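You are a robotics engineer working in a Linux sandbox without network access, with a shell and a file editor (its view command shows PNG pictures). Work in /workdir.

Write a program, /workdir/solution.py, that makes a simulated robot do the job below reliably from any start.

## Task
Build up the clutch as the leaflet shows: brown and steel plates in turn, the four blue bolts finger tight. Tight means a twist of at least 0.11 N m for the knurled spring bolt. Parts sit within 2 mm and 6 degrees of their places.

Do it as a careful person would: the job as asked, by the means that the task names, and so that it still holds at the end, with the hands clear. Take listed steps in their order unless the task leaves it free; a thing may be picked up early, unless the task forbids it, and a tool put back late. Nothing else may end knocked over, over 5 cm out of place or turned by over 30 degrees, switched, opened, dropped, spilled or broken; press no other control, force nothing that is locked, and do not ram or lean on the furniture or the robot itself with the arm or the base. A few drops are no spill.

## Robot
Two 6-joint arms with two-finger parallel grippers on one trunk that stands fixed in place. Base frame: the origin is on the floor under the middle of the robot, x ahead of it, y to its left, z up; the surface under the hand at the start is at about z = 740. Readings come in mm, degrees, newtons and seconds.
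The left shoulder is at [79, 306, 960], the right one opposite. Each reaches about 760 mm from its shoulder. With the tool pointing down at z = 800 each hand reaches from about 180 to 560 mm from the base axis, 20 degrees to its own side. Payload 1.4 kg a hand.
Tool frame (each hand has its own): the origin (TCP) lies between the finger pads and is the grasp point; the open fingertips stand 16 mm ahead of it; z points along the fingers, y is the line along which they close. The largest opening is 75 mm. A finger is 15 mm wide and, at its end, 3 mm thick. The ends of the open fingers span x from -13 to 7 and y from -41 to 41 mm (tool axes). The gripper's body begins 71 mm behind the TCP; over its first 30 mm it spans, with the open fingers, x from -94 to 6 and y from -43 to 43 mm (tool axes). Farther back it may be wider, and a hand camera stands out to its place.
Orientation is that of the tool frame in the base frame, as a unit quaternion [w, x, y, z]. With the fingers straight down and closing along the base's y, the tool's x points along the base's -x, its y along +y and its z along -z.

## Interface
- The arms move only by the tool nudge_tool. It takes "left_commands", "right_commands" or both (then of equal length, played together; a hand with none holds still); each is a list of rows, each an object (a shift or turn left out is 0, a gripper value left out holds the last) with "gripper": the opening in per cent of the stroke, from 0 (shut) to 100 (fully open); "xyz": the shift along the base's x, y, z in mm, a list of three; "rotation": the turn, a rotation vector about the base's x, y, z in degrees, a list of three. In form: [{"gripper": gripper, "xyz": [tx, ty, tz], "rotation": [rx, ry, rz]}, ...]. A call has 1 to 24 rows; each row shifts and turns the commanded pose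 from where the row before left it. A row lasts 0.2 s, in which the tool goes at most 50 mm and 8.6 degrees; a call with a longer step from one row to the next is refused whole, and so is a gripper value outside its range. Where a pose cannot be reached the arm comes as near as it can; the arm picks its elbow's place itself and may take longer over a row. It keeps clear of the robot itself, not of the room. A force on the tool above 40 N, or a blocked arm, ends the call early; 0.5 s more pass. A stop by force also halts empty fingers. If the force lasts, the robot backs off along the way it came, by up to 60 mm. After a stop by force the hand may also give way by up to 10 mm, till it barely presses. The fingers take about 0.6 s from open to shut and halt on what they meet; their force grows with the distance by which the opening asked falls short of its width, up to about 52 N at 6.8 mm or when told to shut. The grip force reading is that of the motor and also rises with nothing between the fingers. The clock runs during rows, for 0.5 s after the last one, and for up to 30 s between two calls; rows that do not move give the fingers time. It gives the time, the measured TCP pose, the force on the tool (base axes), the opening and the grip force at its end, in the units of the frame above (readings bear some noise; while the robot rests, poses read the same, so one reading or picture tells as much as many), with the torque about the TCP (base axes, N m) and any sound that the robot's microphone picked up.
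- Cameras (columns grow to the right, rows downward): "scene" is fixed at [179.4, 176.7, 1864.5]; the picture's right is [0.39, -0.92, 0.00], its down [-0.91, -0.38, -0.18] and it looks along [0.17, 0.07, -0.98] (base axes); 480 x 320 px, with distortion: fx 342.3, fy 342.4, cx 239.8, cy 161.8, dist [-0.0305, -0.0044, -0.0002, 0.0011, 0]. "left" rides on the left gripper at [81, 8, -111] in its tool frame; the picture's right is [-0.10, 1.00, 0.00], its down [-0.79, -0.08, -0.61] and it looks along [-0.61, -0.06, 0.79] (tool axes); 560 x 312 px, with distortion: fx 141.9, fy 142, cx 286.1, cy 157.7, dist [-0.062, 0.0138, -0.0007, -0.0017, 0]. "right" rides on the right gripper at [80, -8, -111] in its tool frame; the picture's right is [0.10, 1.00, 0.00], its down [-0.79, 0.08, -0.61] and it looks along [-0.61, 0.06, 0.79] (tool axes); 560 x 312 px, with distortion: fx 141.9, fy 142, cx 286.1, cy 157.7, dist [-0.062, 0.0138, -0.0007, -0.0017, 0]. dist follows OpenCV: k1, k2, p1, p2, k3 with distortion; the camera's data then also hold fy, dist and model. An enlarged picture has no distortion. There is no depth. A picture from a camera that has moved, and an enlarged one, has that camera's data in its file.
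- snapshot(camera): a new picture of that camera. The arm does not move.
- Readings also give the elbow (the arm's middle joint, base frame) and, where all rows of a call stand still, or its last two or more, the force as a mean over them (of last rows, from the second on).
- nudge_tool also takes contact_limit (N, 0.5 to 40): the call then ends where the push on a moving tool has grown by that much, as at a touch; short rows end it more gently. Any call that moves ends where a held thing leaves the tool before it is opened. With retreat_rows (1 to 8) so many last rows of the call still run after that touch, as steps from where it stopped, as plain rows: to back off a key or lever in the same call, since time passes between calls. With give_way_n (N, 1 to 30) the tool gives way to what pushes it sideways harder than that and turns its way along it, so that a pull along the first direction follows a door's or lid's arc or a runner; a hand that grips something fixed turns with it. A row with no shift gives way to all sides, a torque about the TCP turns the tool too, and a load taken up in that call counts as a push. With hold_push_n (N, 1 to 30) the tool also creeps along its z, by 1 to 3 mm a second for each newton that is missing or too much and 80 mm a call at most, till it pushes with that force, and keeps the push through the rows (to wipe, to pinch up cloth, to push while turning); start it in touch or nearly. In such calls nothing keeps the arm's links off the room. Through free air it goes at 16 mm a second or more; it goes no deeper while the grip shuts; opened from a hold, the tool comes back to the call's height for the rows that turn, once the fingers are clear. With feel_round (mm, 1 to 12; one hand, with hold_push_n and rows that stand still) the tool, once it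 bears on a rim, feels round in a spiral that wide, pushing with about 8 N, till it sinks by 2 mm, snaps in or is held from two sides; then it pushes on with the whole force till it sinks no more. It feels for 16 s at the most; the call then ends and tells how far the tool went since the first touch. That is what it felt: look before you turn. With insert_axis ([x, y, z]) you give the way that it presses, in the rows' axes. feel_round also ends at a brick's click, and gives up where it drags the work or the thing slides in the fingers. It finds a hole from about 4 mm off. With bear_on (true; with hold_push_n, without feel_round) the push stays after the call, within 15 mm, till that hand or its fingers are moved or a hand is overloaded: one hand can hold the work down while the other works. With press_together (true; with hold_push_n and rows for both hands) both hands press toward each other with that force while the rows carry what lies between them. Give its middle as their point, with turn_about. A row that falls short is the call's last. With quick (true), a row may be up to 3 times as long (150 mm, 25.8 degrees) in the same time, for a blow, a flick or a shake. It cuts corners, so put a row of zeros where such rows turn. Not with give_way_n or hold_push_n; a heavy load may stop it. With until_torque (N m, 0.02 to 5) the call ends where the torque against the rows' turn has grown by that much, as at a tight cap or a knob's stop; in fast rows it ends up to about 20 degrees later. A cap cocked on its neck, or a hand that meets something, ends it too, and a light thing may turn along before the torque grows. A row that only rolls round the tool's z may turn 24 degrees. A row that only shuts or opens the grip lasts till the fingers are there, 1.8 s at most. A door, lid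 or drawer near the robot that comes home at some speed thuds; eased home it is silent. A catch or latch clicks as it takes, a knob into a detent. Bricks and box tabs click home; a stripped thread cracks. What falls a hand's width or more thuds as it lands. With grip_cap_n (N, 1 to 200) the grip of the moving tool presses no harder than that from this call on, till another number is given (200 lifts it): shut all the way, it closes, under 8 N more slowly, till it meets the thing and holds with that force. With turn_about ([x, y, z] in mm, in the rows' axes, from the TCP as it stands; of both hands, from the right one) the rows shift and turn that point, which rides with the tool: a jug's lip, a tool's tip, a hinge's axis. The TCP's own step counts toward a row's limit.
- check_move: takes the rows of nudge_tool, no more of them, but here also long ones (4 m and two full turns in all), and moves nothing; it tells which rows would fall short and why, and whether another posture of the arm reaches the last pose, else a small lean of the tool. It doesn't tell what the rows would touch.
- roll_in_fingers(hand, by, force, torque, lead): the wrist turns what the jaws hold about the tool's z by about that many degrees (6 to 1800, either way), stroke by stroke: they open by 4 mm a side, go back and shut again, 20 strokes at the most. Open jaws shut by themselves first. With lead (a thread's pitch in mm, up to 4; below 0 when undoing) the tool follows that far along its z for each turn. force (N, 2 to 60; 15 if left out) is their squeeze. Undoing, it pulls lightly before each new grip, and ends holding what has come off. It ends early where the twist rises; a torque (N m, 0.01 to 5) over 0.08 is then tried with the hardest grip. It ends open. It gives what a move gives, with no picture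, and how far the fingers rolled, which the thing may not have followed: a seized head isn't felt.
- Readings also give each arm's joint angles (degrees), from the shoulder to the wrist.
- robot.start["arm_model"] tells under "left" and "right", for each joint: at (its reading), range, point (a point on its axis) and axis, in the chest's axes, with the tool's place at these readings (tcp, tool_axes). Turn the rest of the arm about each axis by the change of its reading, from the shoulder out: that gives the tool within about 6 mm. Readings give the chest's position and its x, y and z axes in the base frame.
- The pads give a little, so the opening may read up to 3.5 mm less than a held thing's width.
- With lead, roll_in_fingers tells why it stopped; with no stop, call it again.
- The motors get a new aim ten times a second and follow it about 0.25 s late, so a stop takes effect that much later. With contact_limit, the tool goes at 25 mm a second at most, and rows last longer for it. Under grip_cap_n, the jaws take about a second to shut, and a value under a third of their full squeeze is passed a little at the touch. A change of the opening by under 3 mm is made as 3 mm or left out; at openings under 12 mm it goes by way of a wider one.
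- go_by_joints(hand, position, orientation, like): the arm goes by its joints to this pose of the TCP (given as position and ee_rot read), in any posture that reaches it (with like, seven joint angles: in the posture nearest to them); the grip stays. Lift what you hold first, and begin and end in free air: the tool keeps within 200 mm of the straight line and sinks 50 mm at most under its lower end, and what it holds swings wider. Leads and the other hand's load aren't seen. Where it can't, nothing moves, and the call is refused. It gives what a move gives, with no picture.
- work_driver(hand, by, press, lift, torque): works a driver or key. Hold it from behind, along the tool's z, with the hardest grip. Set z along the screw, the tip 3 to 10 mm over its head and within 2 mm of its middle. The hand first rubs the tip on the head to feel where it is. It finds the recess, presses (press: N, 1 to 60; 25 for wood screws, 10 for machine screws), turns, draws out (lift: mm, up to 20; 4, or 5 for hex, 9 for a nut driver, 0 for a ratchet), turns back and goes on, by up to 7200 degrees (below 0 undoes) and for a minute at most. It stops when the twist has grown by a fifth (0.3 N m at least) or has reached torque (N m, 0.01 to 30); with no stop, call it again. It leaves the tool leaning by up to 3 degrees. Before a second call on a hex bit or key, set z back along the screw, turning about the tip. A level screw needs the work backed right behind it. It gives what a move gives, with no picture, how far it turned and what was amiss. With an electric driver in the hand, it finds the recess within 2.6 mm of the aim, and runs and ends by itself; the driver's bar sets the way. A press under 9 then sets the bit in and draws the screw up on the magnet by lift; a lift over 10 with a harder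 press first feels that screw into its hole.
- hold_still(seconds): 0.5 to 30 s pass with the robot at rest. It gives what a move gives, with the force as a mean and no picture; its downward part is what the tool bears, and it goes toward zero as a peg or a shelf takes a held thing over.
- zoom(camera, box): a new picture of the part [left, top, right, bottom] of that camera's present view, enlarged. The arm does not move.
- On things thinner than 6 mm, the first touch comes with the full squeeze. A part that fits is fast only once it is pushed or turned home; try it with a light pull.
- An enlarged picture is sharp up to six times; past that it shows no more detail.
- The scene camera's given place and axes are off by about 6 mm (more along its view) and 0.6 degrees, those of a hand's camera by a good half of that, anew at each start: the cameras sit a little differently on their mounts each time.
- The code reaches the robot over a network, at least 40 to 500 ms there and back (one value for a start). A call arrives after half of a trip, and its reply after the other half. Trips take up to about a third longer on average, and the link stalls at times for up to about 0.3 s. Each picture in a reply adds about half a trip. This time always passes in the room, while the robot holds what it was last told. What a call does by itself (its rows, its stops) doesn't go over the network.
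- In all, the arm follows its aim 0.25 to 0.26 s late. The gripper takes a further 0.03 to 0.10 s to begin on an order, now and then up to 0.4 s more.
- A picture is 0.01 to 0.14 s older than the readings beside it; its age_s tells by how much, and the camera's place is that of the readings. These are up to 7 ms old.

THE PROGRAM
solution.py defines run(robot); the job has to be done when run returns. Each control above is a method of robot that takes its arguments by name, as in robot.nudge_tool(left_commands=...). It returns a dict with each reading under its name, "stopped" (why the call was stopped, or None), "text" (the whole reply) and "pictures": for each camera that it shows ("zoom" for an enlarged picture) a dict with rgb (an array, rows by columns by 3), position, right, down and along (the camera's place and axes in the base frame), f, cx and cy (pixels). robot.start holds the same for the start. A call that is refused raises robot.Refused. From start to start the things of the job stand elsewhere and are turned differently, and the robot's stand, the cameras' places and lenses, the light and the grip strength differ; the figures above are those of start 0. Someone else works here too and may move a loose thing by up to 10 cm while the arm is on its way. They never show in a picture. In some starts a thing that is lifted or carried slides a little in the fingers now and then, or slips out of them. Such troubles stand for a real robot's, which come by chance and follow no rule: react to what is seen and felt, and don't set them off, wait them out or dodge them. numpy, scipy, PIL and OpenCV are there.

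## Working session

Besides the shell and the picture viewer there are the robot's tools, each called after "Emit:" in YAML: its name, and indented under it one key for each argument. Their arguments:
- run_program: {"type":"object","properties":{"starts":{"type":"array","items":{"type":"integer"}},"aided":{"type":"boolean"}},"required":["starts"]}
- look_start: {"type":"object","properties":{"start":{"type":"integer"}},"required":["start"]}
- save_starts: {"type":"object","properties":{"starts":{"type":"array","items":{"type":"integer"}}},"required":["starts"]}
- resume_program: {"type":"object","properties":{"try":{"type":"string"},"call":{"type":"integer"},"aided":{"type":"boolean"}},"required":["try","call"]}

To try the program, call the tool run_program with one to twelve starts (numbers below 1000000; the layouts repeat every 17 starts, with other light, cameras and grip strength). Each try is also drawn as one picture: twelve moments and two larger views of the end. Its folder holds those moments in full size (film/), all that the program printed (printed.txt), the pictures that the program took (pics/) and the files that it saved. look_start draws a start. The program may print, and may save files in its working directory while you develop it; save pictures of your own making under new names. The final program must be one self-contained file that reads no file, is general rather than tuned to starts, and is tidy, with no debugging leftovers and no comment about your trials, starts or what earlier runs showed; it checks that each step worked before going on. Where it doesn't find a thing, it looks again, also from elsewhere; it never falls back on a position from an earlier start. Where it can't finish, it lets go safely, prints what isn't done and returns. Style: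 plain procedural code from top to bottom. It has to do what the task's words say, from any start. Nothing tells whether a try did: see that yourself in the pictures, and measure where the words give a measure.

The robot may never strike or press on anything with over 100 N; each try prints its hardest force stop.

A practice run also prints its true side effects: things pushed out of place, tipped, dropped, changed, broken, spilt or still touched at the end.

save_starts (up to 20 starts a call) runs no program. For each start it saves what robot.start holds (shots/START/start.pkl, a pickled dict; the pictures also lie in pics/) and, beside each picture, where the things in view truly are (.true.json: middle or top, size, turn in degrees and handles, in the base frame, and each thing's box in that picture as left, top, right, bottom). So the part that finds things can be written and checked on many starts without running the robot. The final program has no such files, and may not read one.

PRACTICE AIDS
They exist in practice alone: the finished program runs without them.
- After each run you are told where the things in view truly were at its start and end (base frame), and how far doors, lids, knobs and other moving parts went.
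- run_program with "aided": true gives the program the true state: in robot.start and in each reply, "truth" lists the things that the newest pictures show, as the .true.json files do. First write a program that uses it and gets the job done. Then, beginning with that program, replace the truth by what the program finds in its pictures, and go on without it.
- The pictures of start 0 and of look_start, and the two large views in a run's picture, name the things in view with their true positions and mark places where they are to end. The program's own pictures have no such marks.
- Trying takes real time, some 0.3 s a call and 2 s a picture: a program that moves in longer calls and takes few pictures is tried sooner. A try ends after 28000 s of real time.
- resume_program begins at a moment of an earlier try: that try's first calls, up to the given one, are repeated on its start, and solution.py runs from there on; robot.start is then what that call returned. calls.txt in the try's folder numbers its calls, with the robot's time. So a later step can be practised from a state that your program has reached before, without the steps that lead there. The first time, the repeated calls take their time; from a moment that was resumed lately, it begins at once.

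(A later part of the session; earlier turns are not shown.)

```bash
cd /workdir && cat src/j_main.py src/z_dev.py src/ga_fallen.py
```

```text
# ---------------------------------------------------------------- the job

MOST_TROUBLES = 10
MOST_ACTIONS = 30


def recover(bot):
    """After a trouble: lifts the hands clear, and makes sure of where the basket and the green tray stand."""
    for hand in SIDE:
        if bot["pose"][hand][2, 3] < CARRY_HEIGHT + 10:
            if not bot["held"][hand] and bot["opening"][hand] > 4:
                send(bot, hand, [grip_row(bot["opening"][hand] + 6)])
            lift(bot, hand, max(20.0, CARRY_HEIGHT + 25 - bot["pose"][hand][2, 3]))
    check_landmarks(bot)


def fetch(bot, name, spot, troubles):
    """Takes the next part of this kind: into the builder's hand, or else to a place where the builder can take it."""
    plan = pick(bot, *whereabouts(bot, name, troubles), basket_target(bot, KINDS[name], spot))
    if plan["target"] is None:
        lay_down(bot, plan["hand"])
    elif not plan["target"]["guided"]:
        set_down(bot, plan["hand"], plan["target"])


def finish(bot, name, spot, height, troubles):
    """Tells whether the part that was let go over its seat sits there, after pressing or turning it home."""
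    if apart(bot["pose"][BUILDER], locate(bot, "basket")) > 140:
        watch_from(bot, BUILDER, locate(bot, "basket")[:2, 3], 60)
    if name == "bolt":
        head = find_head(bot, spot)
        if head is None:
            return False
        tighten(bot, spot, head, troubles)
    return settle(bot, name, spot, height)


def build_in(bot, name, spot, height, errors):
    """Does one step of the leaflet, and tells whether it is done."""
    troubles, shaken, tries_with_grip = 0, False, 0
    bot["failed grips"] = []
    for _ in range(MOST_ACTIONS):
        try:
            if shaken:
                recover(bot)
                shaken = False
            holder = next((hand for hand in SIDE if bot["held"][hand]), None)
            tries_with_grip = tries_with_grip + 1 if holder else 0
            if holder and bot["held"][holder]["for basket"] and tries_with_grip % 4 in (1, 2):
                set_part(bot, BUILDER, basket_target(bot, KINDS[name], spot))
            elif holder:
                put_away(bot, holder)
            elif bot["loose"] is not None and np.linalg.norm((bot["loose"] - apply(locate(bot, "basket"), [*spot, 0]))[:2]) < 30 and finish(bot, name, spot, height, troubles):
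                bot["loose"] = None
                return True
            else:
                fetch(bot, name, spot, troubles)
        except errors as trouble:
            print(f"{name}: {trouble}")
            trouble_hook(bot, name, trouble)
            troubles, shaken = troubles + 1, True
            if troubles > MOST_TROUBLES:
                break
    return False


def withdraw(bot, errors):
    """Puts down what the hands hold and takes them clear."""
    for hand in SIDE:
        for attempt in range(6):
            try:
                if attempt or bot["steps"]:
                    recover(bot)
                if bot["held"][hand]:
                    put_away(bot, hand)
                park(bot, hand)
                break
            except errors as trouble:
                print(f"{hand} hand: {trouble}")


def build(bot, errors):
    while bot["steps"] and build_in(bot, *bot["steps"][0], errors):
        name, spot, height = bot["steps"].pop(0)
        bot["solids"] += [(spot, inner, outer, low + height, high + height) for _, inner, outer, low, high in KINDS[name]["solids"]]
        done_hook(bot, name, spot)
    withdraw(bot, errors)
    if bot["steps"]:
        print("Not built in:", ", ".join(step[0] for step in bot["steps"]))
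    else:
        print("The clutch is built up and its four bolts are tight.")


def run(robot):
    bot, errors = connect(robot), (RuntimeError, ValueError, cv2.error, robot.Refused)
    for hand in SIDE:
        calibrate_mount(bot, hand)
    build(bot, errors)


# ---- development hooks (not part of the final program)
import time, pickle, traceback
DEV = {'n': 0, 't0': time.time(), 'calls': 0, 't': 0.0}
def say(*a):
    print('[%4d c%d]' % (DEV['t'], DEV['calls']), *[np.round(x, 2).tolist() if isinstance(x, (np.ndarray, float)) else x for x in a], file=open('log.txt', 'a'))
def draw(view, shape, T, share, label):
    if 'im' not in view['slopes']: view['slopes']['im'] = [cv2.resize(np.clip(view['image'], 0, 255).astype(np.uint8)[:, :, ::-1], None, fx=1.5, fy=1.5, interpolation=cv2.INTER_CUBIC), 0]
    im = view['slopes']['im']; E, px, n = edges_in_view(view, T, visible(view, shape, T))
    if len(E):
        off, st = match_edges(view, px, n, E[:, 6:], 2)
        for u, o, s in zip(px, off, st):
            cv2.circle(im[0], tuple(np.round(((u + .5) * 1.5 - .5) * 8).astype(int)), 6, (0, 255, 0) if s > 0 and abs(o) < 1 else (0, 0, 255), -1, cv2.LINE_AA, 3)
    im[1] += 1
    cv2.putText(im[0], '%s %.2f' % (label, share), (4, 18 * im[1]), 0, .5, (0, 255, 255), 1)
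    cv2.imwrite('v%04d.jpg' % DEV['calls'], im[0], [1, 80])
_enlarged = enlarged
def enlarged(bot, camera, low, high):
    v = _enlarged(bot, camera, low, high); h = bot['held'].get(camera); DEV['n'] += 1
    pickle.dump(dict(n=DEV['n'], call=DEV['calls'], hand=camera, camera=v['camera'], pose=bot['pose'][camera], mount=bot['mount'][camera], opening=bot['opening'].get(camera, 0), shift=bot['shift'][camera],
                     places={k: bot['places'][k] for k in ('basket', 'green tray')}, solids=bot['solids'], held=h and {k: h[k] for k in h if k != 'part'}, name=h and h['part']['name'], step=len(STEPS) - len(bot['steps'])), open('views.pkl', 'ab'))
    return v
class Spy:
    def __init__(self, robot): self.r = robot; self.start = robot.start; self.Refused = robot.Refused
    def __getattr__(self, k):
        f = getattr(self.r, k)
        def g(**a):
            if time.time() - DEV['t0'] > DEV.get('limit', 10800): raise TimeoutError('dev limit')
            DEV['calls'] += 1; r = f(**a); DEV['t'] = r.get('t', DEV['t'])
            if r.get('stopped'): say('STOP', r['stopped'], r.get('left_wrist_force'), r.get('right_wrist_force'))
            for l in r.get('text', '').split('\n'):
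                if 'sound' in l or 'short' in l: say('TEXT', l[:200])
            return r
        return g
_connect = connect
def connect(robot):
    pickle.dump(robot.start['pictures'], open('lens.pkl', 'wb')); return _connect(Spy(robot))
def true_things(bot, camera='left'):
    t = bot['robot'].snapshot(camera=camera).get('truth') or []; return t['things'] if isinstance(t, dict) else t
WORD = {'pressure plate': 'red pres', 'push rod': 'rod', 'needle bearing': 'bearing', 'spring': 'clutch spring', 'brown plate': 'brown', 'steel plate': 'steel'}
def keep(bot):
    pickle.dump({k: v for k, v in bot.items() if k not in ('robot', 'reply', 'held', 'lens', 'first scene')}, open('bot%d.pkl' % DEV['calls'], 'wb'))
def done_hook(bot, name, spot):
    t = true_things(bot) if 'truth' in bot['robot'].start else []; b = [x for x in t if 'basket' in x['name']]
    if b:
        c = b[0]['centre']; t = [x for x in t if WORD.get(name, name) in x['name'] and np.hypot(x['centre'][0] - c[0], x['centre'][1] - c[1]) < 70]
        say('TRUE', name, c[:2], b[0]['yaw'], [(x['centre'][0] - c[0], x['centre'][1] - c[1], x['foot_top_z'], x['tilt']) for x in t])
    say('DONE', len(STEPS) - len(bot['steps']), name, 'real %d cpu %d' % (time.time() - DEV['t0'], time.process_time())); keep(bot)
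def trouble_hook(bot, name, trouble):
    say('TROUBLE', name, type(trouble).__name__, trouble)
    if not isinstance(trouble, RuntimeError): say(traceback.format_exc())
    keep(bot)
    if bot['loose'] is not None and 'truth' in bot['robot'].start:
        say('LOOSE', name, bot['loose'], [(x['centre'], x['foot_top_z'], x['tilt']) for x in true_things(bot) if WORD.get(name, name) in x['name'] and 'tray' not in x['name']])
ERRORS = lambda robot: (RuntimeError, ValueError, cv2.error, robot.Refused)
def resume(robot, path):
    bot = pickle.load(open(path, 'rb')); bot['robot'] = Spy(robot); bot['lens'] = bot.get('lens') or pickle.load(open(path.rsplit('/', 1)[0] + '/lens.pkl', 'rb')); bot['held'] = dict.fromkeys(SIDE)
    take_reading(bot, bot['robot'].hold_still(seconds=0.5)); return bot
_run = run
def run(robot):
    try: _run(robot)
    except TimeoutError: say('LIMIT')
    except Exception: say('CRASH', traceback.format_exc()); raise


# ---------------------------------------------------------------- finding a part that has fallen

METAL = [0.5 * NOT_GREEN, 0.4 * PALE, -0.4 * LIGHT]
ROD_GLEAM = [((0, 0), 0, 2.9, 0.4, 35.6)]
BOLT_BODY = [((0, 0), 0, 2.85, -12.2, 0), ((0, 0), 0, 9.9, 0, 10.5)]
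TUMBLED_SHAPES = {
    "push rod": [partial(turned_shape, solids=KINDS["push rod"]["solids"], colours=[colour]) for colour in METAL[:2]]
    + [partial(turned_shape, solids=ROD_GLEAM, colours=[0.4 * LIGHT])],
    "pusher": [partial(turned_shape, solids=KINDS["pusher"]["solids"], colours=[colour] * 3) for colour in METAL],
    "spring": [partial(spring_shape, lying=True)],
    "bolt": [partial(turned_shape, solids=BOLT_BODY, colours=[ANY, 0.5 * BLUE])]}
STRIKING = ["brown plate", "steel plate", "pressure plate", "spring", "bolt"]


def lowest_of(part, T):
    return min(outline(T, outer, low, high)[:, 2].min() for _, _, outer, low, high in part["solids"])


def fallen_parts(name, tilt):
    """How a part is gripped that lies on a floor with this tilt, once for each way in which it may stand out from it.
    press: how far the fingertips are sent into the floor, so that they surely get under the part's middle."""
    tip, radius = KINDS[name]["tip"], KINDS[name]["radius"]
    part = {**KINDS[name], "fallen": True, "loose": 1.5, "pitch": 6.0, "gap": 12.0, "press": max(-tip, 7 - radius, 0.5), "tip": max(0.0, tip)}
    if name in TUMBLED_SHAPES:
        part["tilt"] = tilt
    if name == "pusher" and tilt > 90:
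        part.update(width=25.6, tip=3.0, touch=7.6)
    if tilt == 0 or name not in TUMBLED_SHAPES:
        return [{**part, "shape": part["bare"], "rough": part["bare"] if name in SMALL_PARTS else part["rough"]}]
    return [{**part, "shape": shape, "rough": shape} for shape in TUMBLED_SHAPES[name]]


def attitudes_of(part, tilt, floor):
    """The poses of a part with this tilt that rests on a floor, with its middle over the origin."""
    directions = range(0, 360, 45 if tilt < 20 else 20) if tilt % 180 else (0,)
    poses = [frame(R=rot(2, direction) @ rot(1, tilt)) @ frame(-middle_of(part, np.eye(4))) for direction in directions]
    return [raised(T, floor - lowest_of(part, T)) for T in poses]


def same_attitude(name, A, B):
    cosine = A[:3, 2] @ B[:3, 2]
    return (abs(cosine) if name in REVERSIBLE else cosine) > 0.94


def accounted_for(bot, eye, part, place):
    """Whether what an eye sees at this place is a thing that stands where it was laid out or built in."""
    small, ray = part["name"] in SMALL_PARTS, middle_of(part, place) - eye
    known = [(name, T) for name in KINDS for T in bot["places"][name] if "width" in KINDS[name]]
    known += [(name, locate(bot, "basket") @ flat(*spot, height)) for name, spot, height in built_steps(bot)]
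    misses = [np.linalg.norm(np.cross(middle_of(KINDS[name], T) - eye, ray)) for name, T in known if (name in SMALL_PARTS) == small]
    return min(misses, default=np.inf) / np.linalg.norm(ray) < (10 if small else 28 * (tilt_of(place) < 9))


def right_colour(view, part, pose):
    """Tells bare steel from the trays' rails and sockets, and a bolt's blue top from its underside with the shank."""
    if part["name"] == "bolt":
        points = outline(pose, 2, 9, 10.8) if tilt_of(pose) < 50 else outline(pose, 7, 3, 8)
        red, _, blue = sample(view["image"], project(view, points)[None])[0].astype(float).T
        return (blue > 1.3 * red).mean() > (0.8 if tilt_of(pose) < 50 else 0.5)
    if part["name"] not in ("push rod", "pusher", "washer"):
        return True
    points = np.vstack([outline(pose, (inner + outer) / 2, 0.2 * low + 0.8 * high, (low + high) / 2) for _, inner, outer, low, high in part["solids"]])
    colours = sample(view["image"], project(view, points)[None])[0].astype(float)
    return ((np.ptp(colours, axis=1) < 0.22 * colours.max(1) + 4) & (colours.max(1) > 55) & ~view["hidden"](points)).mean() > 0.7


def on_its_floor(part, place, eye, floor):
    """The place of a tumbled part, moved along the line of sight till it rests on a floor of about this height."""
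    place = with_tilt(place, np.array([0, 0, 1.0]), part["tilt"])
    ray, lowest = middle_of(part, place) - eye, lowest_of(part, place) - TABLE
    return frame(ray * (np.clip(lowest, floor - 2 - 0.4 * floor, 1.3 * floor) - lowest) / ray[2]) @ place


def find_fallen(bot, camera, view, name, spots):
    """What looks like parts of this kind that lie about near the spots, as (rating, part, place), the likeliest first."""
    back, found = inv(bot["shift"][camera]), []
    eye = apply(back, view["camera"][:3, 3])
    on_basket = np.linalg.norm(spots[:, :2] - locate(bot, "basket")[:2, 3], axis=1) < 66
    for floor, where in [(3, spots[~on_basket])] + [(48, spots[on_basket])] * (name in STRIKING):
        for tilt in KINDS[name]["tilts"]:
            for part in fallen_parts(name, tilt):
                guesses = [T for _, T in proposals(view, part, bot["shift"][camera], where, attitudes_of(part, tilt, floor))
                           if np.linalg.norm((where - middle_of(part, back @ T))[:, :2], axis=1).min() < 18]
                for guess in [T for T in guesses if not accounted_for(bot, eye, part, back @ T) and right_colour(view, part, T)][:3]:
                    pose, share = examine(view, part, guess)
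                    if 0.2 < share < 0.8:
                        pose, share = max((pose, share), examine(view, part, pose), key=lambda fit: fit[1])
                    place = back @ pose
                    astray = max(0.0, abs(lowest_of(part, place) - TABLE - floor - 2) - 8)
                    leaning = abs(wrap(tilt_of(place), 90)) > 12
                    if not accounted_for(bot, eye, part, place) and right_colour(view, part, pose) and abs(tilt_of(place) - tilt) < 32:
                        place = on_its_floor(part, place, eye, floor) if name in TUMBLED_SHAPES else place
                        found.append((share - 0.03 * astray - 0.07 * leaning, part, place))
    found.sort(key=lambda entry: -entry[0])
    say('  fallen', camera, name, len(spots), [(round(float(s), 2), (middle_of(KINDS[name], T) - [0, 0, TABLE]).round().tolist(), round(tilt_of(T))) for s, _, T in found[:4]])
    return [entry for entry in found if entry[0] > 0.4]


def changed(bot, view, spots):
    """Which spots the scene camera doesn't see, or sees otherwise than at first."""
    square = np.array([[x, y, 8.0] for x in range(-20, 21) for y in range(-20, 21)])
    first, now = [np.log(sample(softened(seen["image"]), project(seen, spots[:, None] + square)) + 20) for seen in (bot["first scene"], view)]
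    ratio = (now - first - np.median(now - first, axis=1, keepdims=True))[:, np.abs(square).max(1) <= 10]
    return ((np.abs(ratio).max(2) > 0.15).mean(1) > 0.08) | view["hidden"](spots + [0, 0, 8])


def seek_fallen(bot, name, points, radius):
    """Looks round these points for a part that lies about: with the scene camera, then with the hands from one side after
    another.  Gives the part and its place."""
    for hand in SIDE:
        park(bot, hand)
    spots = spots_round(np.mean(points, axis=0), 500)
    spots = spots[np.linalg.norm(spots[:, None, :2] - points, axis=2).min(1) < radius]
    camera, view, found = "scene", panorama(bot, "scene", spots), []
    if view and name in SMALL_PARTS and radius < 300:
        spots = spots[changed(bot, view, spots)]
    for point in [None] + [point + aside for aside in [(0, 0), (40, 110), (40, -110)] for point in points]:
        if point is not None:
            camera = BUILDER if distance_from(BUILDER, flat(*point, 0)) < 640 else HELPER
            watch_from(bot, camera, point)
            if not see_landmark(bot, camera, "basket", 45):
                see_landmark(bot, camera, "green tray", 45)
            view = panorama(bot, camera, apply(bot["shift"][camera], spots)) if len(spots) else None
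        for rating, part, place in find_fallen(bot, camera, view, name, spots) if view else []:
            doubt = 0.15 * sum(other == name and apart(T, place) < 14 for other, T in bot["mistaken"])
            found.append((rating - doubt - np.linalg.norm(place[:2, 3] - points, axis=1).min() / 2500, part, place))
        found.sort(key=lambda entry: -entry[0])
        if found and found[0][0] > (0.55 if name == "spring" else 0.68):
            break
    if not found or found[0][0] < 0.38:
        raise RuntimeError(f"the {name} is not to be found")
    return found[0][1:]


def whereabouts(bot, name, troubles):
    """The next part of this kind and its place.  One that has left the fingers has to be found before any other is taken."""
    if bot["loose"] is not None:
        return seek_fallen(bot, name, bot["loose"][None, :2], min(170 + 25 * troubles, 320))
    if survey_for(bot, name):
        return KINDS[name], bot["places"][name][0]
    last_seen = [T for other, T in bot["vacated"] + bot["mistaken"] if other == name][-2:]
    return seek_fallen(bot, name, np.array([T[:2, 3] for T in last_seen + bot["places"]["green tray"] + [locate(bot, "basket")]]), 200)
```

```bash
cd /workdir && for d in runs/035_start*; do echo "$d $(grep -c sway $d/log.txt)"; done; python3 - <<'E'
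import re,glob,numpy as np,collections
for d in sorted(glob.glob('/workdir/runs/035_start*/log.txt')):
    L=[l for l in open(d) if 'sway' in l]
    v=np.array([eval(l.split('sway')[1]) for l in L]) if L else np.zeros((0,3))
    n=np.linalg.norm(v,axis=1)
    print(d.split('/')[-2],len(L),np.histogram(n,[0,1.1,1.2,1.4,1.6,2,3,5,100])[0])
E
grep sway runs/035_start345/log.txt | head -40
```

```text
runs/035_start341 42
runs/035_start342 35
runs/035_start344 3
runs/035_start345 31
runs/035_start347 174
runs/035_start349 16
runs/035_start350 98
runs/035_start352 29
runs/035_start353 85
runs/035_start354 142
runs/035_start355 14
runs/035_start356 255
035_start341 42 [15 12 11  4  0  0  0  0]
035_start342 35 [18  9  4  3  0  1  0  0]
035_start344 3 [3 0 0 0 0 0 0 0]
035_start345 31 [25  4  2  0  0  0  0  0]
035_start347 174 [80 50 28 14  2  0  0  0]
035_start349 16 [9 1 6 0 0 0 0 0]
035_start350 98 [36 20 11 10 21  0  0  0]
035_start352 29 [ 4 10 15  0  0  0  0  0]
035_start353 85 [26 18 25  7  5  4  0  0]
035_start354 142 [61 63 17  1  0  0  0  0]
035_start355 14 [6 0 2 1 3 2 0 0]
035_start356 255 [106  99  28   7  15   0   0   0]
[ 351 c261]    sway [0.49, -0.62, -0.63]
[ 387 c287]    sway [0.77, -0.55, -0.45]
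[ 389 c289]    sway [0.75, -0.54, -0.46]
[ 390 c291]    sway [0.83, -0.53, -0.38]
[ 393 c295]    sway [0.71, -0.69, -0.44]
[ 405 c304]    sway [-0.19, 0.56, -1.11]
[ 450 c332]    sway [0.83, 0.54, 0.23]
[ 451 c334]    sway [0.91, 0.51, 0.19]
[ 452 c336]    sway [0.79, 0.59, 0.25]
[ 454 c338]    sway [0.83, 0.54, 0.26]
[ 455 c340]    sway [0.82, 0.54, 0.26]
[ 456 c342]    sway [0.82, 0.54, 0.26]
[ 458 c344]    sway [0.82, 0.54, 0.26]
[ 459 c346]    sway [0.82, 0.54, 0.26]
[ 475 c363]    sway [0.86, 0.62, 0.02]
[ 479 c368]    sway [0.63, 0.78, -0.1]
[ 480 c370]    sway [0.62, 0.79, -0.2]
[ 534 c403]    sway [0.57, 0.85, -0.1]
[1106 c742]    sway [0.09, -0.14, -1.14]
[1130 c765]    sway [0.61, -0.66, -0.51]
[1131 c767]    sway [0.43, -0.83, -0.37]
[1132 c769]    sway [0.5, -0.94, -0.37]
[1134 c771]    sway [0.47, -0.84, -0.37]
[1424 c887]    sway [0.66, -0.75, -0.36]
[1425 c889]    sway [0.68, -0.81, -0.14]
[1501 c914]    sway [-0.91, -0.52, 0.01]
[1503 c916]    sway [-0.93, -0.51, -0.09]
[1721 c1013]    sway [0.47, -0.91, -0.12]
[1722 c1015]    sway [0.47, -1.02, -0.04]
[1723 c1017]    sway [0.49, -1.1, 0.02]
[1725 c1019]    sway [0.4, -1.11, 0.03]
```

```bash
cd /workdir && cat src/g_find.py; cat tools/lint.py; cat /tmp/mock.py
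```

```text
# ---------------------------------------------------------------- finding things on the table

def middle_of(kind, T):
    return apply(T, [0, 0, (kind["low"] + kind["top"]) / 2])


def spots_round(middle, radius):
    """A grid of points that covers a disc of the table, as far as the arms can work there."""
    steps = np.arange(-radius, radius + 1, 16.0)
    spots = np.array([[x, y, 0] for x in steps for y in steps if np.hypot(x, y) <= radius]) + [middle[0], middle[1], TABLE]
    return spots[(spots[:, 0] > 150) & (spots[:, 0] < 820)]


def cells_of(spots, eye, fineness, widest):
    """Splits the spots till each group looks small from the eye; gives each group's middle and half width."""
    low, high = spots.min(0), spots.max(0)
    middle, half = (low + high) / 2, (high - low).max() / 2 + 8
    if half < np.clip(fineness * np.linalg.norm(eye - middle), 9.0, widest):
        return [(middle, half)]
    side = spots[:, np.argmax(high - low)] < middle[np.argmax(high - low)]
    return cells_of(spots[side], eye, fineness, widest) + cells_of(spots[~side], eye, fineness, widest)


def proposals(view, kind, shift, spots, attitudes):
    """Poses near the spots where the picture looks like the kind in one of these attitudes over the table, each with its likeness."""
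    eye, big = view["camera"][:3, 3], kind["radius"] > 30
    detail = 0.5 if not big else 1.5 if kind["fallen"] else 1.0
    height = np.mean([middle_of(kind, attitude)[2] for attitude in attitudes])
    spots = spots[in_picture(view, project(view, apply(shift, spots)))]
    found = []
    for middle, half in cells_of(spots, apply(inv(shift), eye), *((0.065, 150) if big else (0.12, 42))) if len(spots) else []:
        patch = close_up(view, apply(shift, middle + [0, 0, height]), 1.4 * half + kind["radius"] + kind["top"] / 2 + 12, detail)
        for higher in (-14, 0, 14) if big and len(attitudes) == 1 and np.linalg.norm(eye - middle) < 350 else (0,):
            for attitude in attitudes:
                level, turned = shift @ frame(middle + attitude[:3, 3] + [0, 0, higher]), frame(R=attitude[:3, :3])
                edges = kind["rough"](apply(inv(level @ turned), eye))
                for likeness, pose in shifted_poses(patch, edges, level @ turned, 1.4 * half / detail, 4, 1.5):
                    point, origin = apply(inv(level), [pose[:3, 3], eye])
                    point = origin + (point - origin) * origin[2] / (origin[2] - point[2])
                    if np.abs(point).max() < half + 6 and likeness > 0.08:
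                        found.append((likeness, level @ frame(point) @ turned))
    poses = []
    for likeness, T in sorted(found, key=lambda pair: -pair[0]):
        if all(np.linalg.norm((T - other)[:3, 3]) > min(kind["radius"], 22) + 4 for _, other in poses):
            poses.append((likeness, T))
    return poses


def right_metal(view, kind, T):
    """The bearing and the washer are alike but for the bearing's brass, which glare may hide on its face."""
    if "brass" not in kind:
        return True
    wall = near_arc(13, kind["top"] / 2, ANY, apply(inv(T), view["camera"][:3, 3]))
    points = apply(T, np.vstack([arc(radius, kind["top"], ANY, step=3) for radius in (7, 9.5, 12)] + [wall])[:, :3])
    red, _, blue = sample(view["image"], project(view, points)[None])[0].T
    return kind["brass"] == (np.percentile((red - blue) / (red + blue + 20) * ~view["hidden"](points), 85) > 0.13)


def green_inside(view, T):
    """Whether most of the floor of a tray at T is green."""
    points = apply(T, [[x, y, 4] for x in range(-60, 61, 15) for y in range(-100, 101, 20)])
    red, green, blue = sample(view["image"], project(view, points)[None])[0].T
    return (green > 1.1 * np.maximum(red, blue)).mean() > 0.5


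def examine(view, kind, guess):
    """The pose of a kind that may stand near the guess, and the share of its outline that shows there."""
    distance = np.linalg.norm((guess - view["camera"])[:3, 3])
    patch = close_up(view, middle_of(kind, guess), kind["radius"] + kind["top"] / 2 + 14, max(0.3, distance / view["f"]))
    if "tilt" in kind:
        starts = [guess @ flat(0, 0, 0, yaw) for yaw in kind["yaws"]]
        T, share = max([search(patch, kind["shape"], T, resting(T, 4, 0.3, 10), 4, enough=0.8, deep=False) for T in starts],
                       key=lambda fit: fit[1])
    else:
        tilt = 8 if kind["fallen"] else 1.5
        T, share = search(patch, kind["shape"], guess, (8, 8, 5, tilt, tilt, 10), 4, kind["yaws"], 0.88)
    shown = edges_in_view(view, T, visible(view, kind["shape"], T))[0]
    whole = len(shown) > 0.4 * len(kind["shape"](apply(inv(T), view["camera"][:3, 3])))
    likely = green_inside(view, T) if kind["name"] == "green tray" else right_metal(patch, kind, T)
    return T, share if whole and likely else 0.0


def built_steps(bot):
    return STEPS[:len(STEPS) - len(bot["steps"])]


def wanted(bot, name):
    """How many of a kind should still stand on the table."""
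    return 1 if "width" not in KINDS[name] else sum(step[0] == name for step in bot["steps"])


def find(bot, camera, view, names, spots, sought=None):
    """The things of these kinds that the picture shows near the spots, as (name, pose) in the frame of the readings.
    Of the sought kind a doubtful one is given if there is no sure one, unless a closer look has ruled it out."""
    shift, fits = bot["shift"][camera], []
    for name in names:
        upright = [flat(0, 0, KINDS[name]["rest"])]
        for _, guess in proposals(view, KINDS[name], shift, spots, upright)[:wanted(bot, name) + 4] if wanted(bot, name) else []:
            built_in = any(apart(shift @ place, guess) < 60 for place in bot["places"]["basket"])
            if name == "basket" or not built_in:
                pose, share = examine(view, KINDS[name], guess)
                fits.append((share - KINDS[name]["sure"], name, pose))
    things = []
    for margin, name, pose in sorted(fits, key=lambda fit: -fit[0]):
        count = sum(other == name for other, _ in things)
        alone = all(apart(pose, T) > 14 or "green tray" in (name, other) for other, T in things)
        ruled_out = any(apart(shift @ T, pose) < 14 for other, T in bot["mistaken"] if other == name)
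        if alone and count < wanted(bot, name) and (margin > 0 or (name == sought and margin > -0.2 and not count and not ruled_out)):
            things.append((name, pose))
    say('  find', camera, {n[:8]: (sum(t[0] == n for t in things), sorted([round(m + KINDS[n]['sure'], 2) for m, o, _ in fits if o == n])[::-1][:wanted(bot, n) + 1]) for n in names if wanted(bot, n)})
    return things


def note(bot, name, place):
    """Keeps a thing's place, in place of an older one near it; the one nearest to the builder comes first."""
    others = [T for T in bot["places"][name] if apart(T, place) > max(14, KINDS[name]["radius"])]
    places = (others + [place])[-wanted(bot, name):]
    bot["places"][name] = sorted(places, key=lambda T: distance_from(BUILDER, T))


def forget(bot, name, place):
    bot["places"][name] = sorted(bot["places"][name], key=lambda T: apart(T, place))[1:]


def rule_out(bot, part, place):
    """Keeps in mind that a part is not to be had at a place."""
    bot["mistaken"].append((part["name"], place))
    if not part["fallen"]:
        forget(bot, part["name"], place)


def survey(bot, camera, names, spots, sought):
    """Notes where the camera finds things of these kinds."""
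    view = panorama(bot, camera, apply(bot["shift"][camera], np.vstack([spots, spots + [0, 0, 60]])))
    if camera == "scene" and not bot["first scene"]:
        bot["first scene"] = view
    for name, pose in find(bot, camera, view, names, spots, sought) if view else []:
        place = inv(bot["shift"][camera]) @ pose
        note(bot, name, flat(*place[:2, 3], TABLE + KINDS[name]["rest"], yaw_of(place)))


def fit_landmark(bot, camera, name, radius, more=np.zeros((0, 3))):
    """A picture of the basket or the green tray, and its pose there; None in place of the pose if it isn't seen."""
    guess = bot["shift"][camera] @ bot["places"][name][0]
    if name == "basket":
        shape, points = partial(basket_shape, solids=bot["solids"]), outline(guess, 62 + radius, 48, 72)
    else:
        shape, points = near_tray_shape, apply(guess, [[x * (70 + radius), y * (110 + radius), 6] for x in (-1, 0, 1) for y in (-1, 0, 1)])
    view = look(bot, camera, np.vstack([points, more]))
    view["hidden"] = covering(bot, camera, with_basket=name != "basket")
    spread, yaws = (8, 8, 8, 3, 3, 3), (0,) if radius < 20 else (0, -5, 5) if radius < 45 else (0, -6, 6, -12, 12, -18, 18)
    pose, share = search(view, shape, guess, spread, radius, yaws, 0.75 if name == "basket" else 0.95)
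    tops = [(KINDS[part]["shape"], flat(*spot, height)) for part, spot, height in built_steps(bot) if part in ("pressure plate", "bolt")]
    if name == "basket" and tops and share < 0.75:
        start = search(view, partial(shape, tops=tops), guess, spread, radius, yaws, 0.75)[0]
        pose, share = max((pose, share), refit(view, shape, start, spread, first=(4, 3)), key=lambda fit: fit[1])
    shown = in_picture(view, project(view, apply(pose, shape(apply(inv(pose), view["camera"][:3, 3]))[:, :3]))).mean()
    draw(view, shape, pose, share, name)
    say('   ' + name, share, (log6(inv(guess) @ pose).round(2).tolist(), round(shown, 2)) if radius > 12 or share < 0.6 else '')
    return view, pose if share > 0.55 and shown > (0.4 if share > 0.8 else 0.6) else None


def see_landmark(bot, hand, name, radius, more=np.zeros((0, 3))):
    """Looks at the basket or the green tray, to learn how this hand now sees the room.  Gives the picture, or None."""
    view, pose = fit_landmark(bot, hand, name, radius, more) if bot["places"][name] else (None, None)
    if pose is None:
        return None
    bot["shift"][hand] = bot["last shift"][hand, name] = pose @ inv(bot["places"][name][0])
    return {**view, "hidden": covering(bot, hand)}


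def see_basket(bot, radius, more=np.zeros((0, 3))):
    view = see_landmark(bot, BUILDER, "basket", radius, more) or see_landmark(bot, BUILDER, "basket", 45, more)
    if view is None:
        raise RuntimeError("the basket is lost from sight")
    return view


def watch_from(bot, hand, point, lower=0.0):
    """Brings the hand's camera to where it looks down on a point of the table."""
    park(bot, OTHER[hand])
    heading = np.clip(bearing_of(point, shoulder(hand)), -45, 45)
    distance = np.linalg.norm(point[:2] - shoulder(hand)[:2])
    lean = np.clip((distance - 330) / 8, 0, 25)
    reach = np.clip(distance - 40 - 1.5 * lean, 300, 510)
    travel(bot, hand, frame(shoulder(hand) + polar(reach, heading, -30 - lower), tool_rotation(heading, lean)), 0)


def check_tray(bot):
    """A low scene camera may misplace the shallow green tray, so the builder's camera sets it right against the basket."""
    noted = bot["places"]["green tray"][0]
    watch_from(bot, BUILDER, noted[:2, 3])
    pose = fit_landmark(bot, BUILDER, "green tray", 70)[1] if see_landmark(bot, BUILDER, "basket", 45) else None
    if pose is not None:
        seen = inv(bot["shift"][BUILDER]) @ pose
        say('   tray check', log6(inv(noted) @ seen))
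        if apart(seen, noted) > 4 or abs(yaw_of(inv(noted) @ seen)) > 1.5:
            bot["places"]["green tray"] = [flat(*seen[:2, 3], TABLE, yaw_of(seen))]


def survey_table(bot, name):
    """Looks for the large things, with the scene camera and then with the hands, till one of this kind is found."""
    spots = spots_round((480, 0), 800)
    for hand in SIDE:
        park(bot, hand)
    for camera, point in [("scene", None), (BUILDER, (360, 160)), (HELPER, (450, -100)), (BUILDER, (400, 520)), (BUILDER, (550, 120))]:
        names = [other for other in KINDS if other not in SMALL_PARTS and len(bot["places"][other]) < wanted(bot, other)]
        if camera in SIDE:
            watch_from(bot, camera, np.array(point, float))
            see_landmark(bot, camera, "basket", 45)
        survey(bot, camera, names, spots if point is None else spots_round(point, 330), name if "width" in KINDS[name] else None)
        if camera == "scene" and "green tray" in names and bot["places"]["green tray"] and bot["places"]["basket"]:
            check_tray(bot)
        if bot["places"][name]:
            return


def survey_tray(bot, name):
    """Looks for the small parts on and round the green tray, from one side after another, till one of this kind is found."""
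    for hand, aside in [(BUILDER, (0, 0)), (BUILDER, (-30, 0)), (BUILDER, (60, 130)), (BUILDER, (90, -130)), (HELPER, (90, -100)), (BUILDER, (200, 0))]:
        middle = locate(bot, "green tray")[:2, 3]
        watch_from(bot, hand, middle + aside)
        tray_gone = not see_landmark(bot, hand, "green tray", 45) and see_landmark(bot, hand, "basket", 45)
        names = SMALL_PARTS + ["green tray"] * bool(tray_gone)
        survey(bot, hand, names, spots_round(middle + np.array([40, 0]), 290 if any(aside) else 230), name)
        if bot["places"][name]:
            return


def survey_for(bot, name):
    """The places of the things of this kind; they are looked for if none is known."""
    if not bot["places"][name]:
        (survey_tray if name in SMALL_PARTS else survey_table)(bot, name)
    return bot["places"][name]


def locate(bot, name):
    """The place of the nearest thing of this kind."""
    if not survey_for(bot, name):
        raise RuntimeError(f"no {name} is to be seen")
    return bot["places"][name][0]


def check_landmarks(bot):
    """The scene camera tells whether the basket or the green tray has been moved.  It can't tell distances along its view."""
    for hand in SIDE:
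        park(bot, hand)
    for name in [name for name in ("basket", "green tray") if bot["places"][name]]:
        old, eye, seen = bot["places"][name][0], bot["pose"]["scene"][:3, 3], fit_landmark(bot, "scene", name, 110)[1]
        if seen is not None:
            ray = (seen[:3, 3] - eye) / np.linalg.norm(seen[:3, 3] - eye)
            say('   landmark', name, np.linalg.norm(np.cross(old[:3, 3] - eye, ray)), yaw_of(inv(old) @ seen))
            if np.linalg.norm(np.cross(old[:3, 3] - eye, ray)) > 14 or abs(yaw_of(inv(old) @ seen)) > 6:
                bot["places"][name], bot["last shift"] = [flat(*(eye + ray * (TABLE - eye[2]) / ray[2]), yaw_of(seen))], {}
                bot["shift"].update(dict.fromkeys(SIDE, np.eye(4)))
import sys,ast,dis,builtins,inspect,types
p=sys.argv[1] if len(sys.argv)>1 else '/workdir/solution.py'
src=open(p).read(); G={}; code=compile(src,p,'exec'); exec(code,G)
used=set()
def walk(c):
    for i in dis.get_instructions(c):
        if i.opname in('LOAD_GLOBAL','LOAD_NAME'):
            used.add(i.argval)
            if i.argval not in G and not hasattr(builtins,i.argval): print('undefined',i.argval,'in',c.co_name)
    for k in c.co_consts:
        if isinstance(k,types.CodeType): walk(k)
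walk(code)
print('unused globals',[n for n in G if n not in used and not n.startswith('__') and n!='run'])
tree=ast.parse(src)
for f in [n for n in ast.walk(tree) if isinstance(n,ast.FunctionDef)]:
    stores={n.id for n in ast.walk(f) if isinstance(n,ast.Name) and isinstance(n.ctx,ast.Store)}|{a.arg for a in f.args.args}
    loads={n.id for n in ast.walk(f) if isinstance(n,ast.Name) and isinstance(n.ctx,ast.Load)}
    if stores-loads-{'_'}: print('unused local',f.name,stores-loads-{'_'})
    sh=[s for s in stores if s in G and callable(G[s])]
    if sh: print('shadows',f.name,sh)
for n in ast.walk(tree):
    if isinstance(n,ast.Call) and isinstance(n.func,ast.Name) and isinstance(G.get(n.func.id),types.FunctionType) and not any(isinstance(a,ast.Starred) for a in n.args) and all(k.arg for k in n.keywords):
        try: inspect.signature(G[n.func.id]).bind(*n.args,**{k.arg:0 for k in n.keywords})
        except TypeError as e: print('line',n.lineno,n.func.id,e)
print('longest line',max(map(len,src.split('\n'))),'lines',src.count('\n'))
# control-flow test with an ideal kinematic robot and ideal vision
import sys; LAY=[int(a) for a in sys.argv[1:]]; sys.argv=sys.argv[:1]; exec(open('/tmp/p1.py').read().split("if __name__")[0])
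from scipy.spatial.transform import Rotation
import pickle
class R:
    Refused=KeyError
    def __init__(s):
        s.start=pickle.load(open('/workdir/shots/0/start.pkl','rb')); s.r={k:v for k,v in s.start.items() if k!='pictures'}; s.r.update(stopped=None,text=''); s.n=0; s.width=0; s.tw=0
    def nudge_tool(s,left_commands=None,right_commands=None,**o):
        s.n+=1; s.r=dict(s.r)
        for h,rows in (('left',left_commands),('right',right_commands)):
            assert rows is None or len(rows)<=24
            for row in rows or []:
                assert np.linalg.norm(row.get('xyz',[0]))<=50 and np.linalg.norm(row.get('rotation',[0]))<=8.6
                s.r[h+'_position']=list(np.add(s.r[h+'_position'],row.get('xyz',0)))
                w,x,y,z=s.r[h+'_ee_rot']; q=(Rotation.from_rotvec(row.get('rotation',[0,0,0]),degrees=True)*Rotation.from_quat([x,y,z,w])).as_quat(); s.r[h+'_ee_rot']=[q[3],*q[:3]]
                if 'gripper' in row: s.r[h+'_opening']=row['gripper']*.75 or s.width-1
        s.r['left_moment']=[0,0,0.3*(o.get('grip_cap_n')==40)]; s.r['left_wrist_force']=[0,0,0]
        return s.r
    def hold_still(s,seconds): return s.r
for lay in LAY:
    robot=R(); G['say']=lambda *a: print(*a) if a[0] in('stroke','lay') else None
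    bot=G['connect'](robot); L=layout(lay); bot['places']=L['places']
    def see_landmark(b,h,n,r,more=None): return {'x':1}
    def look_round(b,h,part,place): robot.width=part['width']; return part,place,[],True
    H={'h':72.6}
    def bolt_height(b,post,g): return float(np.clip(g[0] if len(g)==3 else 72.6,66,73))
    G.update(see_landmark=see_landmark,look=lambda *a:{'camera':np.eye(4)},look_round=look_round,search=lambda v,s,p,*a:(p,1.0),check_held=lambda *a:None,bolt_height=bolt_height,sits=lambda *a:True,
             done_hook=lambda *a:None,trouble_hook=lambda b,n,t:print('TROUBLE',repr(t)),fit_landmark=lambda *a:(None,None))
    if lay%2==0:
        sp=G['set_part']; cnt={'n':0}
        def failing(b,h,t):
            cnt['n']+=1
            if 3<=cnt['n']<=7 or 22<=cnt['n']<=25: raise RuntimeError('mock')
            return sp(b,h,t)
        G['set_part']=failing
        G['seek_fallen']=lambda b,n,p,r:(G['fallen_parts'](n,0)[0],flat(*b['loose'][:2],744))
    t=time.time(); G['build'](bot,(RuntimeError,)); print(lay,robot.n,time.time()-t)
    if lay%2==0: G['set_part']=sp
```

```bash
cd /workdir && python3 - <<'E'
import pickle,numpy as np
s=pickle.load(open('shots/0/start.pkl','rb'))
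print({k:v for k,v in s['pictures']['left'].items() if k!='rgb'})
print(s['left_position'],s['left_ee_rot'])
E
ls runs/035_start356 | head -20; ls runs/035_start356/pics | head; head -c 1500 runs/035_start356/calls.txt; cat /tmp/c1.py; python3 /tmp/c1.py 035
```

```text
{'position': array([ 219.6,  403.9, 1117.9]), 'right': array([0.0883, 0.9961, 0.0068]), 'down': array([ 0.7887, -0.0741,  0.6103]), 'along': array([ 0.6084, -0.0485, -0.7921]), 'f': 141.9, 'cx': 286.1, 'cy': 157.7, 'fy': 142.0, 'dist': array([-0.062 ,  0.0138, -0.0007, -0.0017,  0.    ]), 'model': 'radial', 'age_s': 0.08}
[299.3, 398.1, 1006.5] [-0.002, -0.005, 1.0, 0.004]
bot109.pkl
bot1179.pkl
bot1375.pkl
bot1589.pkl
bot1820.pkl
bot211.pkl
bot248.pkl
bot302.pkl
bot316.pkl
bot363.pkl
bot405.pkl
bot437.pkl
bot469.pkl
bot535.pkl
bot54.pkl
bot677.pkl
bot706.pkl
bot733.pkl
bot768.pkl
bot78.pkl
000_left.json
000_left.png
000_right.json
000_right.png
000_scene.json
000_scene.png
001_zoom.json
001_zoom.png
002_zoom.json
002_zoom.png
1 0.1 s zoom
2 0.2 s zoom
3 4.7 s nudge_tool
4 10.1 s nudge_tool
5 10.8 s nudge_tool
6 10.9 s zoom
7 11.0 s zoom
8 11.1 s zoom
9 11.2 s zoom
10 11.3 s zoom
11 11.4 s zoom
12 11.5 s zoom
13 11.6 s zoom
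14 11.7 s zoom
15 11.8 s zoom
16 11.9 s zoom
17 12.0 s zoom
18 12.1 s zoom
19 12.2 s zoom
20 12.3 s zoom
21 12.4 s zoom
22 12.5 s zoom
23 12.6 s zoom
24 12.7 s zoom
25 12.8 s zoom
26 12.9 s zoom
27 30.9 s nudge_tool
28 32.9 s nudge_tool
29 32.9 s zoom
30 33.2 s zoom
31 37.5 s nudge_tool
32 37.6 s zoom
33 40.5 s nudge_tool
34 40.6 s zoom
35 42.7 s nudge_tool
36 42.8 s zoom
37 44.0 s nudge_tool
38 46.4 s nudge_tool
39 50.6 s nudge_tool
40 50.7 s zoom
41 51.0 s zoom
42 53.5 s nudge_tool
43 53.6 s zoom
44 56.2 s nudge_tool
45 56.3 s zoom
46 56.5 s zoom
47 59.5 s nudge_tool
48 59.5 s zoom
49 59.8 s zoom
50 61.7 s nudge_tool
51 61.8 s zoom
52 62.9 s nudge_tool
53 65.5 s nudge_tool
54 65.6 s zoom
55 69.3 s nudge_tool
56 69.4 s zoom
57 73.1 s nudge_tool
58 73.2 s zoom
59 75.5 s nudge_tool
60 75.6 s zoom
61 78.2 s nudge_tool
62 78.3 s zoom
63 80.7 s nudge_tool
64 80.8 s zoom
65 81.8 s nudge_tool
66 84.2 s nudge_tool
67 88.4 s nudge_tool
68 88.7 s zoom
69 88.8 s zoom
70 91.3 s nudge_tool
71 91.4 s zoom
72 94.1 s nudge_tool
73 94.2 s zoom
74 95.3 s nudge_tool
75 95.4 s zoom
76 101.3 s nudge_tool
77 104.1 s nudge_tool
78 104.1 s zoom
79 107.7 s nudge_tool
80 107.7 s zoom
81 111.2 s nudge_tool
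82 111.2 s zoom
83 113.8 s nudge_tool
84 113.8 s zoom
85 116.6 s nudge_tool
86 116.7 s zoom
87 118.import re,sys,glob
for d in sorted(glob.glob('/workdir/runs/%s_start*'%sys.argv[1])):
    L=open(d+'/log.txt').read().split('\n'); out=[]; firm=[]; free=[]; st=''
    for l in L:
        m=re.search(r'firm (\d+) (\d+) head ([\d.]+) twist (-?[\d.]+)',l)
        if m: firm.append((int(m[1]),float(m[3]),float(m[4])))
        m=re.search(r'stroke \d+ head [\d.]+ twist (-?[\d.]+)',l)
        if m: free.append(float(m[1]))
        m=re.search(r'stroke (\d+ \d+ \d+ \d+)$',l)
        if m: st=m[1]
        m=re.search(r'SEAT bolt ([\d.]+) \[([^\]]*)\]',l)
        if m: seat=float(m[2].split(',')[2])
        if 'DONE' in l and 'bolt' in l:
            import numpy as np
            hi=[f[2] for f in firm if f[2]>0.154]
            out.append('[%s] base %.2f n%d %s z%+.1f'%(st,np.median(free),firm[-1][0],'/'.join('%.2f'%f[2] for f in firm[-4:]),seat)); firm=[]; free=[]
    print(d[-3:]); [print('   ',o) for o in out]
341
    [62 12 68 68] base 0.07 n16 0.03/0.07/0.16/0.29 z+0.1
    [62 12 68 68] base 0.07 n17 0.06/0.22/0.14/0.28 z+0.1
    [62 12 68 68] base 0.06 n17 -0.02/0.02/0.28/0.24 z+0.4
    [62 12 68 68] base 0.07 n17 0.01/0.07/0.31/0.22 z+0.2
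342
    [62 52 52 52] base 0.12 n23 0.05/0.08/0.23/0.19 z+0.3
    [62 48 56 56] base 0.11 n21 0.09/0.05/0.20/0.16 z+0.3
    [62 48 60 60] base 0.10 n20 -0.02/0.10/0.20/0.21 z+0.4
    [62 52 48 48] base 0.13 n25 0.15/0.19/0.11/0.20 z+0.2
344
    [55 56 32 32] base 0.12 n37 0.07/0.18/0.13/0.17 z+1.0
    [62 56 40 40] base 0.13 n29 0.05/0.14/0.20/0.18 z+0.6
    [62 56 44 44] base 0.13 n27 0.02/0.18/0.15/0.20 z+0.7
    [47 56 28 28] base 0.12 n42 -0.02/0.16/0.14/0.17 z+0.7
345
    [62 12 68 68] base 0.07 n17 0.05/0.14/0.25/0.20 z-0.0
    [62 12 68 68] base 0.06 n17 0.02/0.06/0.31/0.34 z+0.4
    [62 12 68 68] base 0.06 n17 0.00/0.02/0.17/0.31 z+0.8
    [62 12 68 68] base 0.06 n17 0.04/0.01/0.22/0.24 z-0.1
347
    [62 40 64 64] base 0.12 n18 0.06/0.13/0.23/0.23 z+0.1
    [62 32 68 68] base 0.10 n17 -0.06/0.03/0.23/0.16 z+0.2
    [62 20 68 68] base 0.08 n17 0.02/0.02/0.28/0.21 z+0.7
    [62 44 60 60] base 0.12 n19 -0.03/0.04/0.16/0.21 z+0.2
349
    [62 52 56 56] base 0.12 n20 0.11/0.17/0.15/0.22 z+0.3
    [62 48 60 60] base 0.12 n19 0.15/0.23/0.14/0.17 z-0.2
    [62 40 60 60] base 0.10 n19 -0.01/0.01/0.22/0.25 z+0.4
    [62 56 52 52] base 0.12 n23 0.20/0.09/0.07/0.19 z+0.5
350
    [62 20 68 68] base 0.08 n17 0.06/0.10/0.32/0.32 z-0.2
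    [62 12 68 68] base 0.06 n17 -0.01/0.06/0.32/0.31 z+0.3
    [62 12 68 68] base 0.07 n17 -0.03/0.03/0.37/0.34 z+0.4
    [62 28 68 64] base 0.08 n17 0.02/0.03/0.38/0.31 z-0.1
352
    [62 20 68 68] base 0.07 n16 0.04/0.09/0.16/0.31 z+0.0
    [62 16 68 64] base 0.08 n17 -0.01/0.10/0.31/0.27 z+0.0
    [62 12 68 68] base 0.07 n17 0.01/0.04/0.31/0.30 z+0.5
    [62 36 68 64] base 0.10 n17 0.00/0.21/0.13/0.25 z+0.1
353
    [62 44 64 64] base 0.11 n18 0.09/0.14/0.17/0.17 z+0.4
    [62 40 64 64] base 0.10 n19 0.10/0.21/0.14/0.19 z-0.1
    [62 28 68 68] base 0.08 n17 -0.01/0.07/0.23/0.22 z+0.2
    [62 44 56 56] base 0.12 n21 -0.02/0.08/0.18/0.18 z+0.3
354
    [62 56 48 48] base 0.14 n25 0.08/0.16/0.07/0.23 z+0.3
    [62 52 48 52] base 0.12 n24 0.01/0.23/0.09/0.20 z+0.2
    [62 56 60 60] base 0.14 n20 0.06/0.13/0.17/0.17 z+0.4
    [62 56 40 44] base 0.14 n30 0.12/0.12/0.22/0.23 z+0.3
355
    [62 52 52 52] base 0.14 n23 0.04/0.02/0.18/0.17 z+0.3
    [62 48 60 56] base 0.13 n20 0.01/0.15/0.24/0.29 z+0.3
    [62 52 64 64] base 0.11 n20 0.01/-0.01/0.16/0.20 z+0.5
    [62 56 52 52] base 0.14 n23 -0.05/-0.01/0.18/0.16 z+0.3
356
    [55 56 32 32] base 0.13 n37 0.02/0.15/0.17/0.16 z+0.4
    [62 56 36 32] base 0.13 n37 0.13/0.10/0.19/0.20 z+0.3
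    [62 56 44 44] base 0.13 n29 0.14/0.20/0.11/0.20 z+0.5
    [47 56 28 28] base 0.13 n41 0.01/-0.03/0.16/0.16 z+0.5
```

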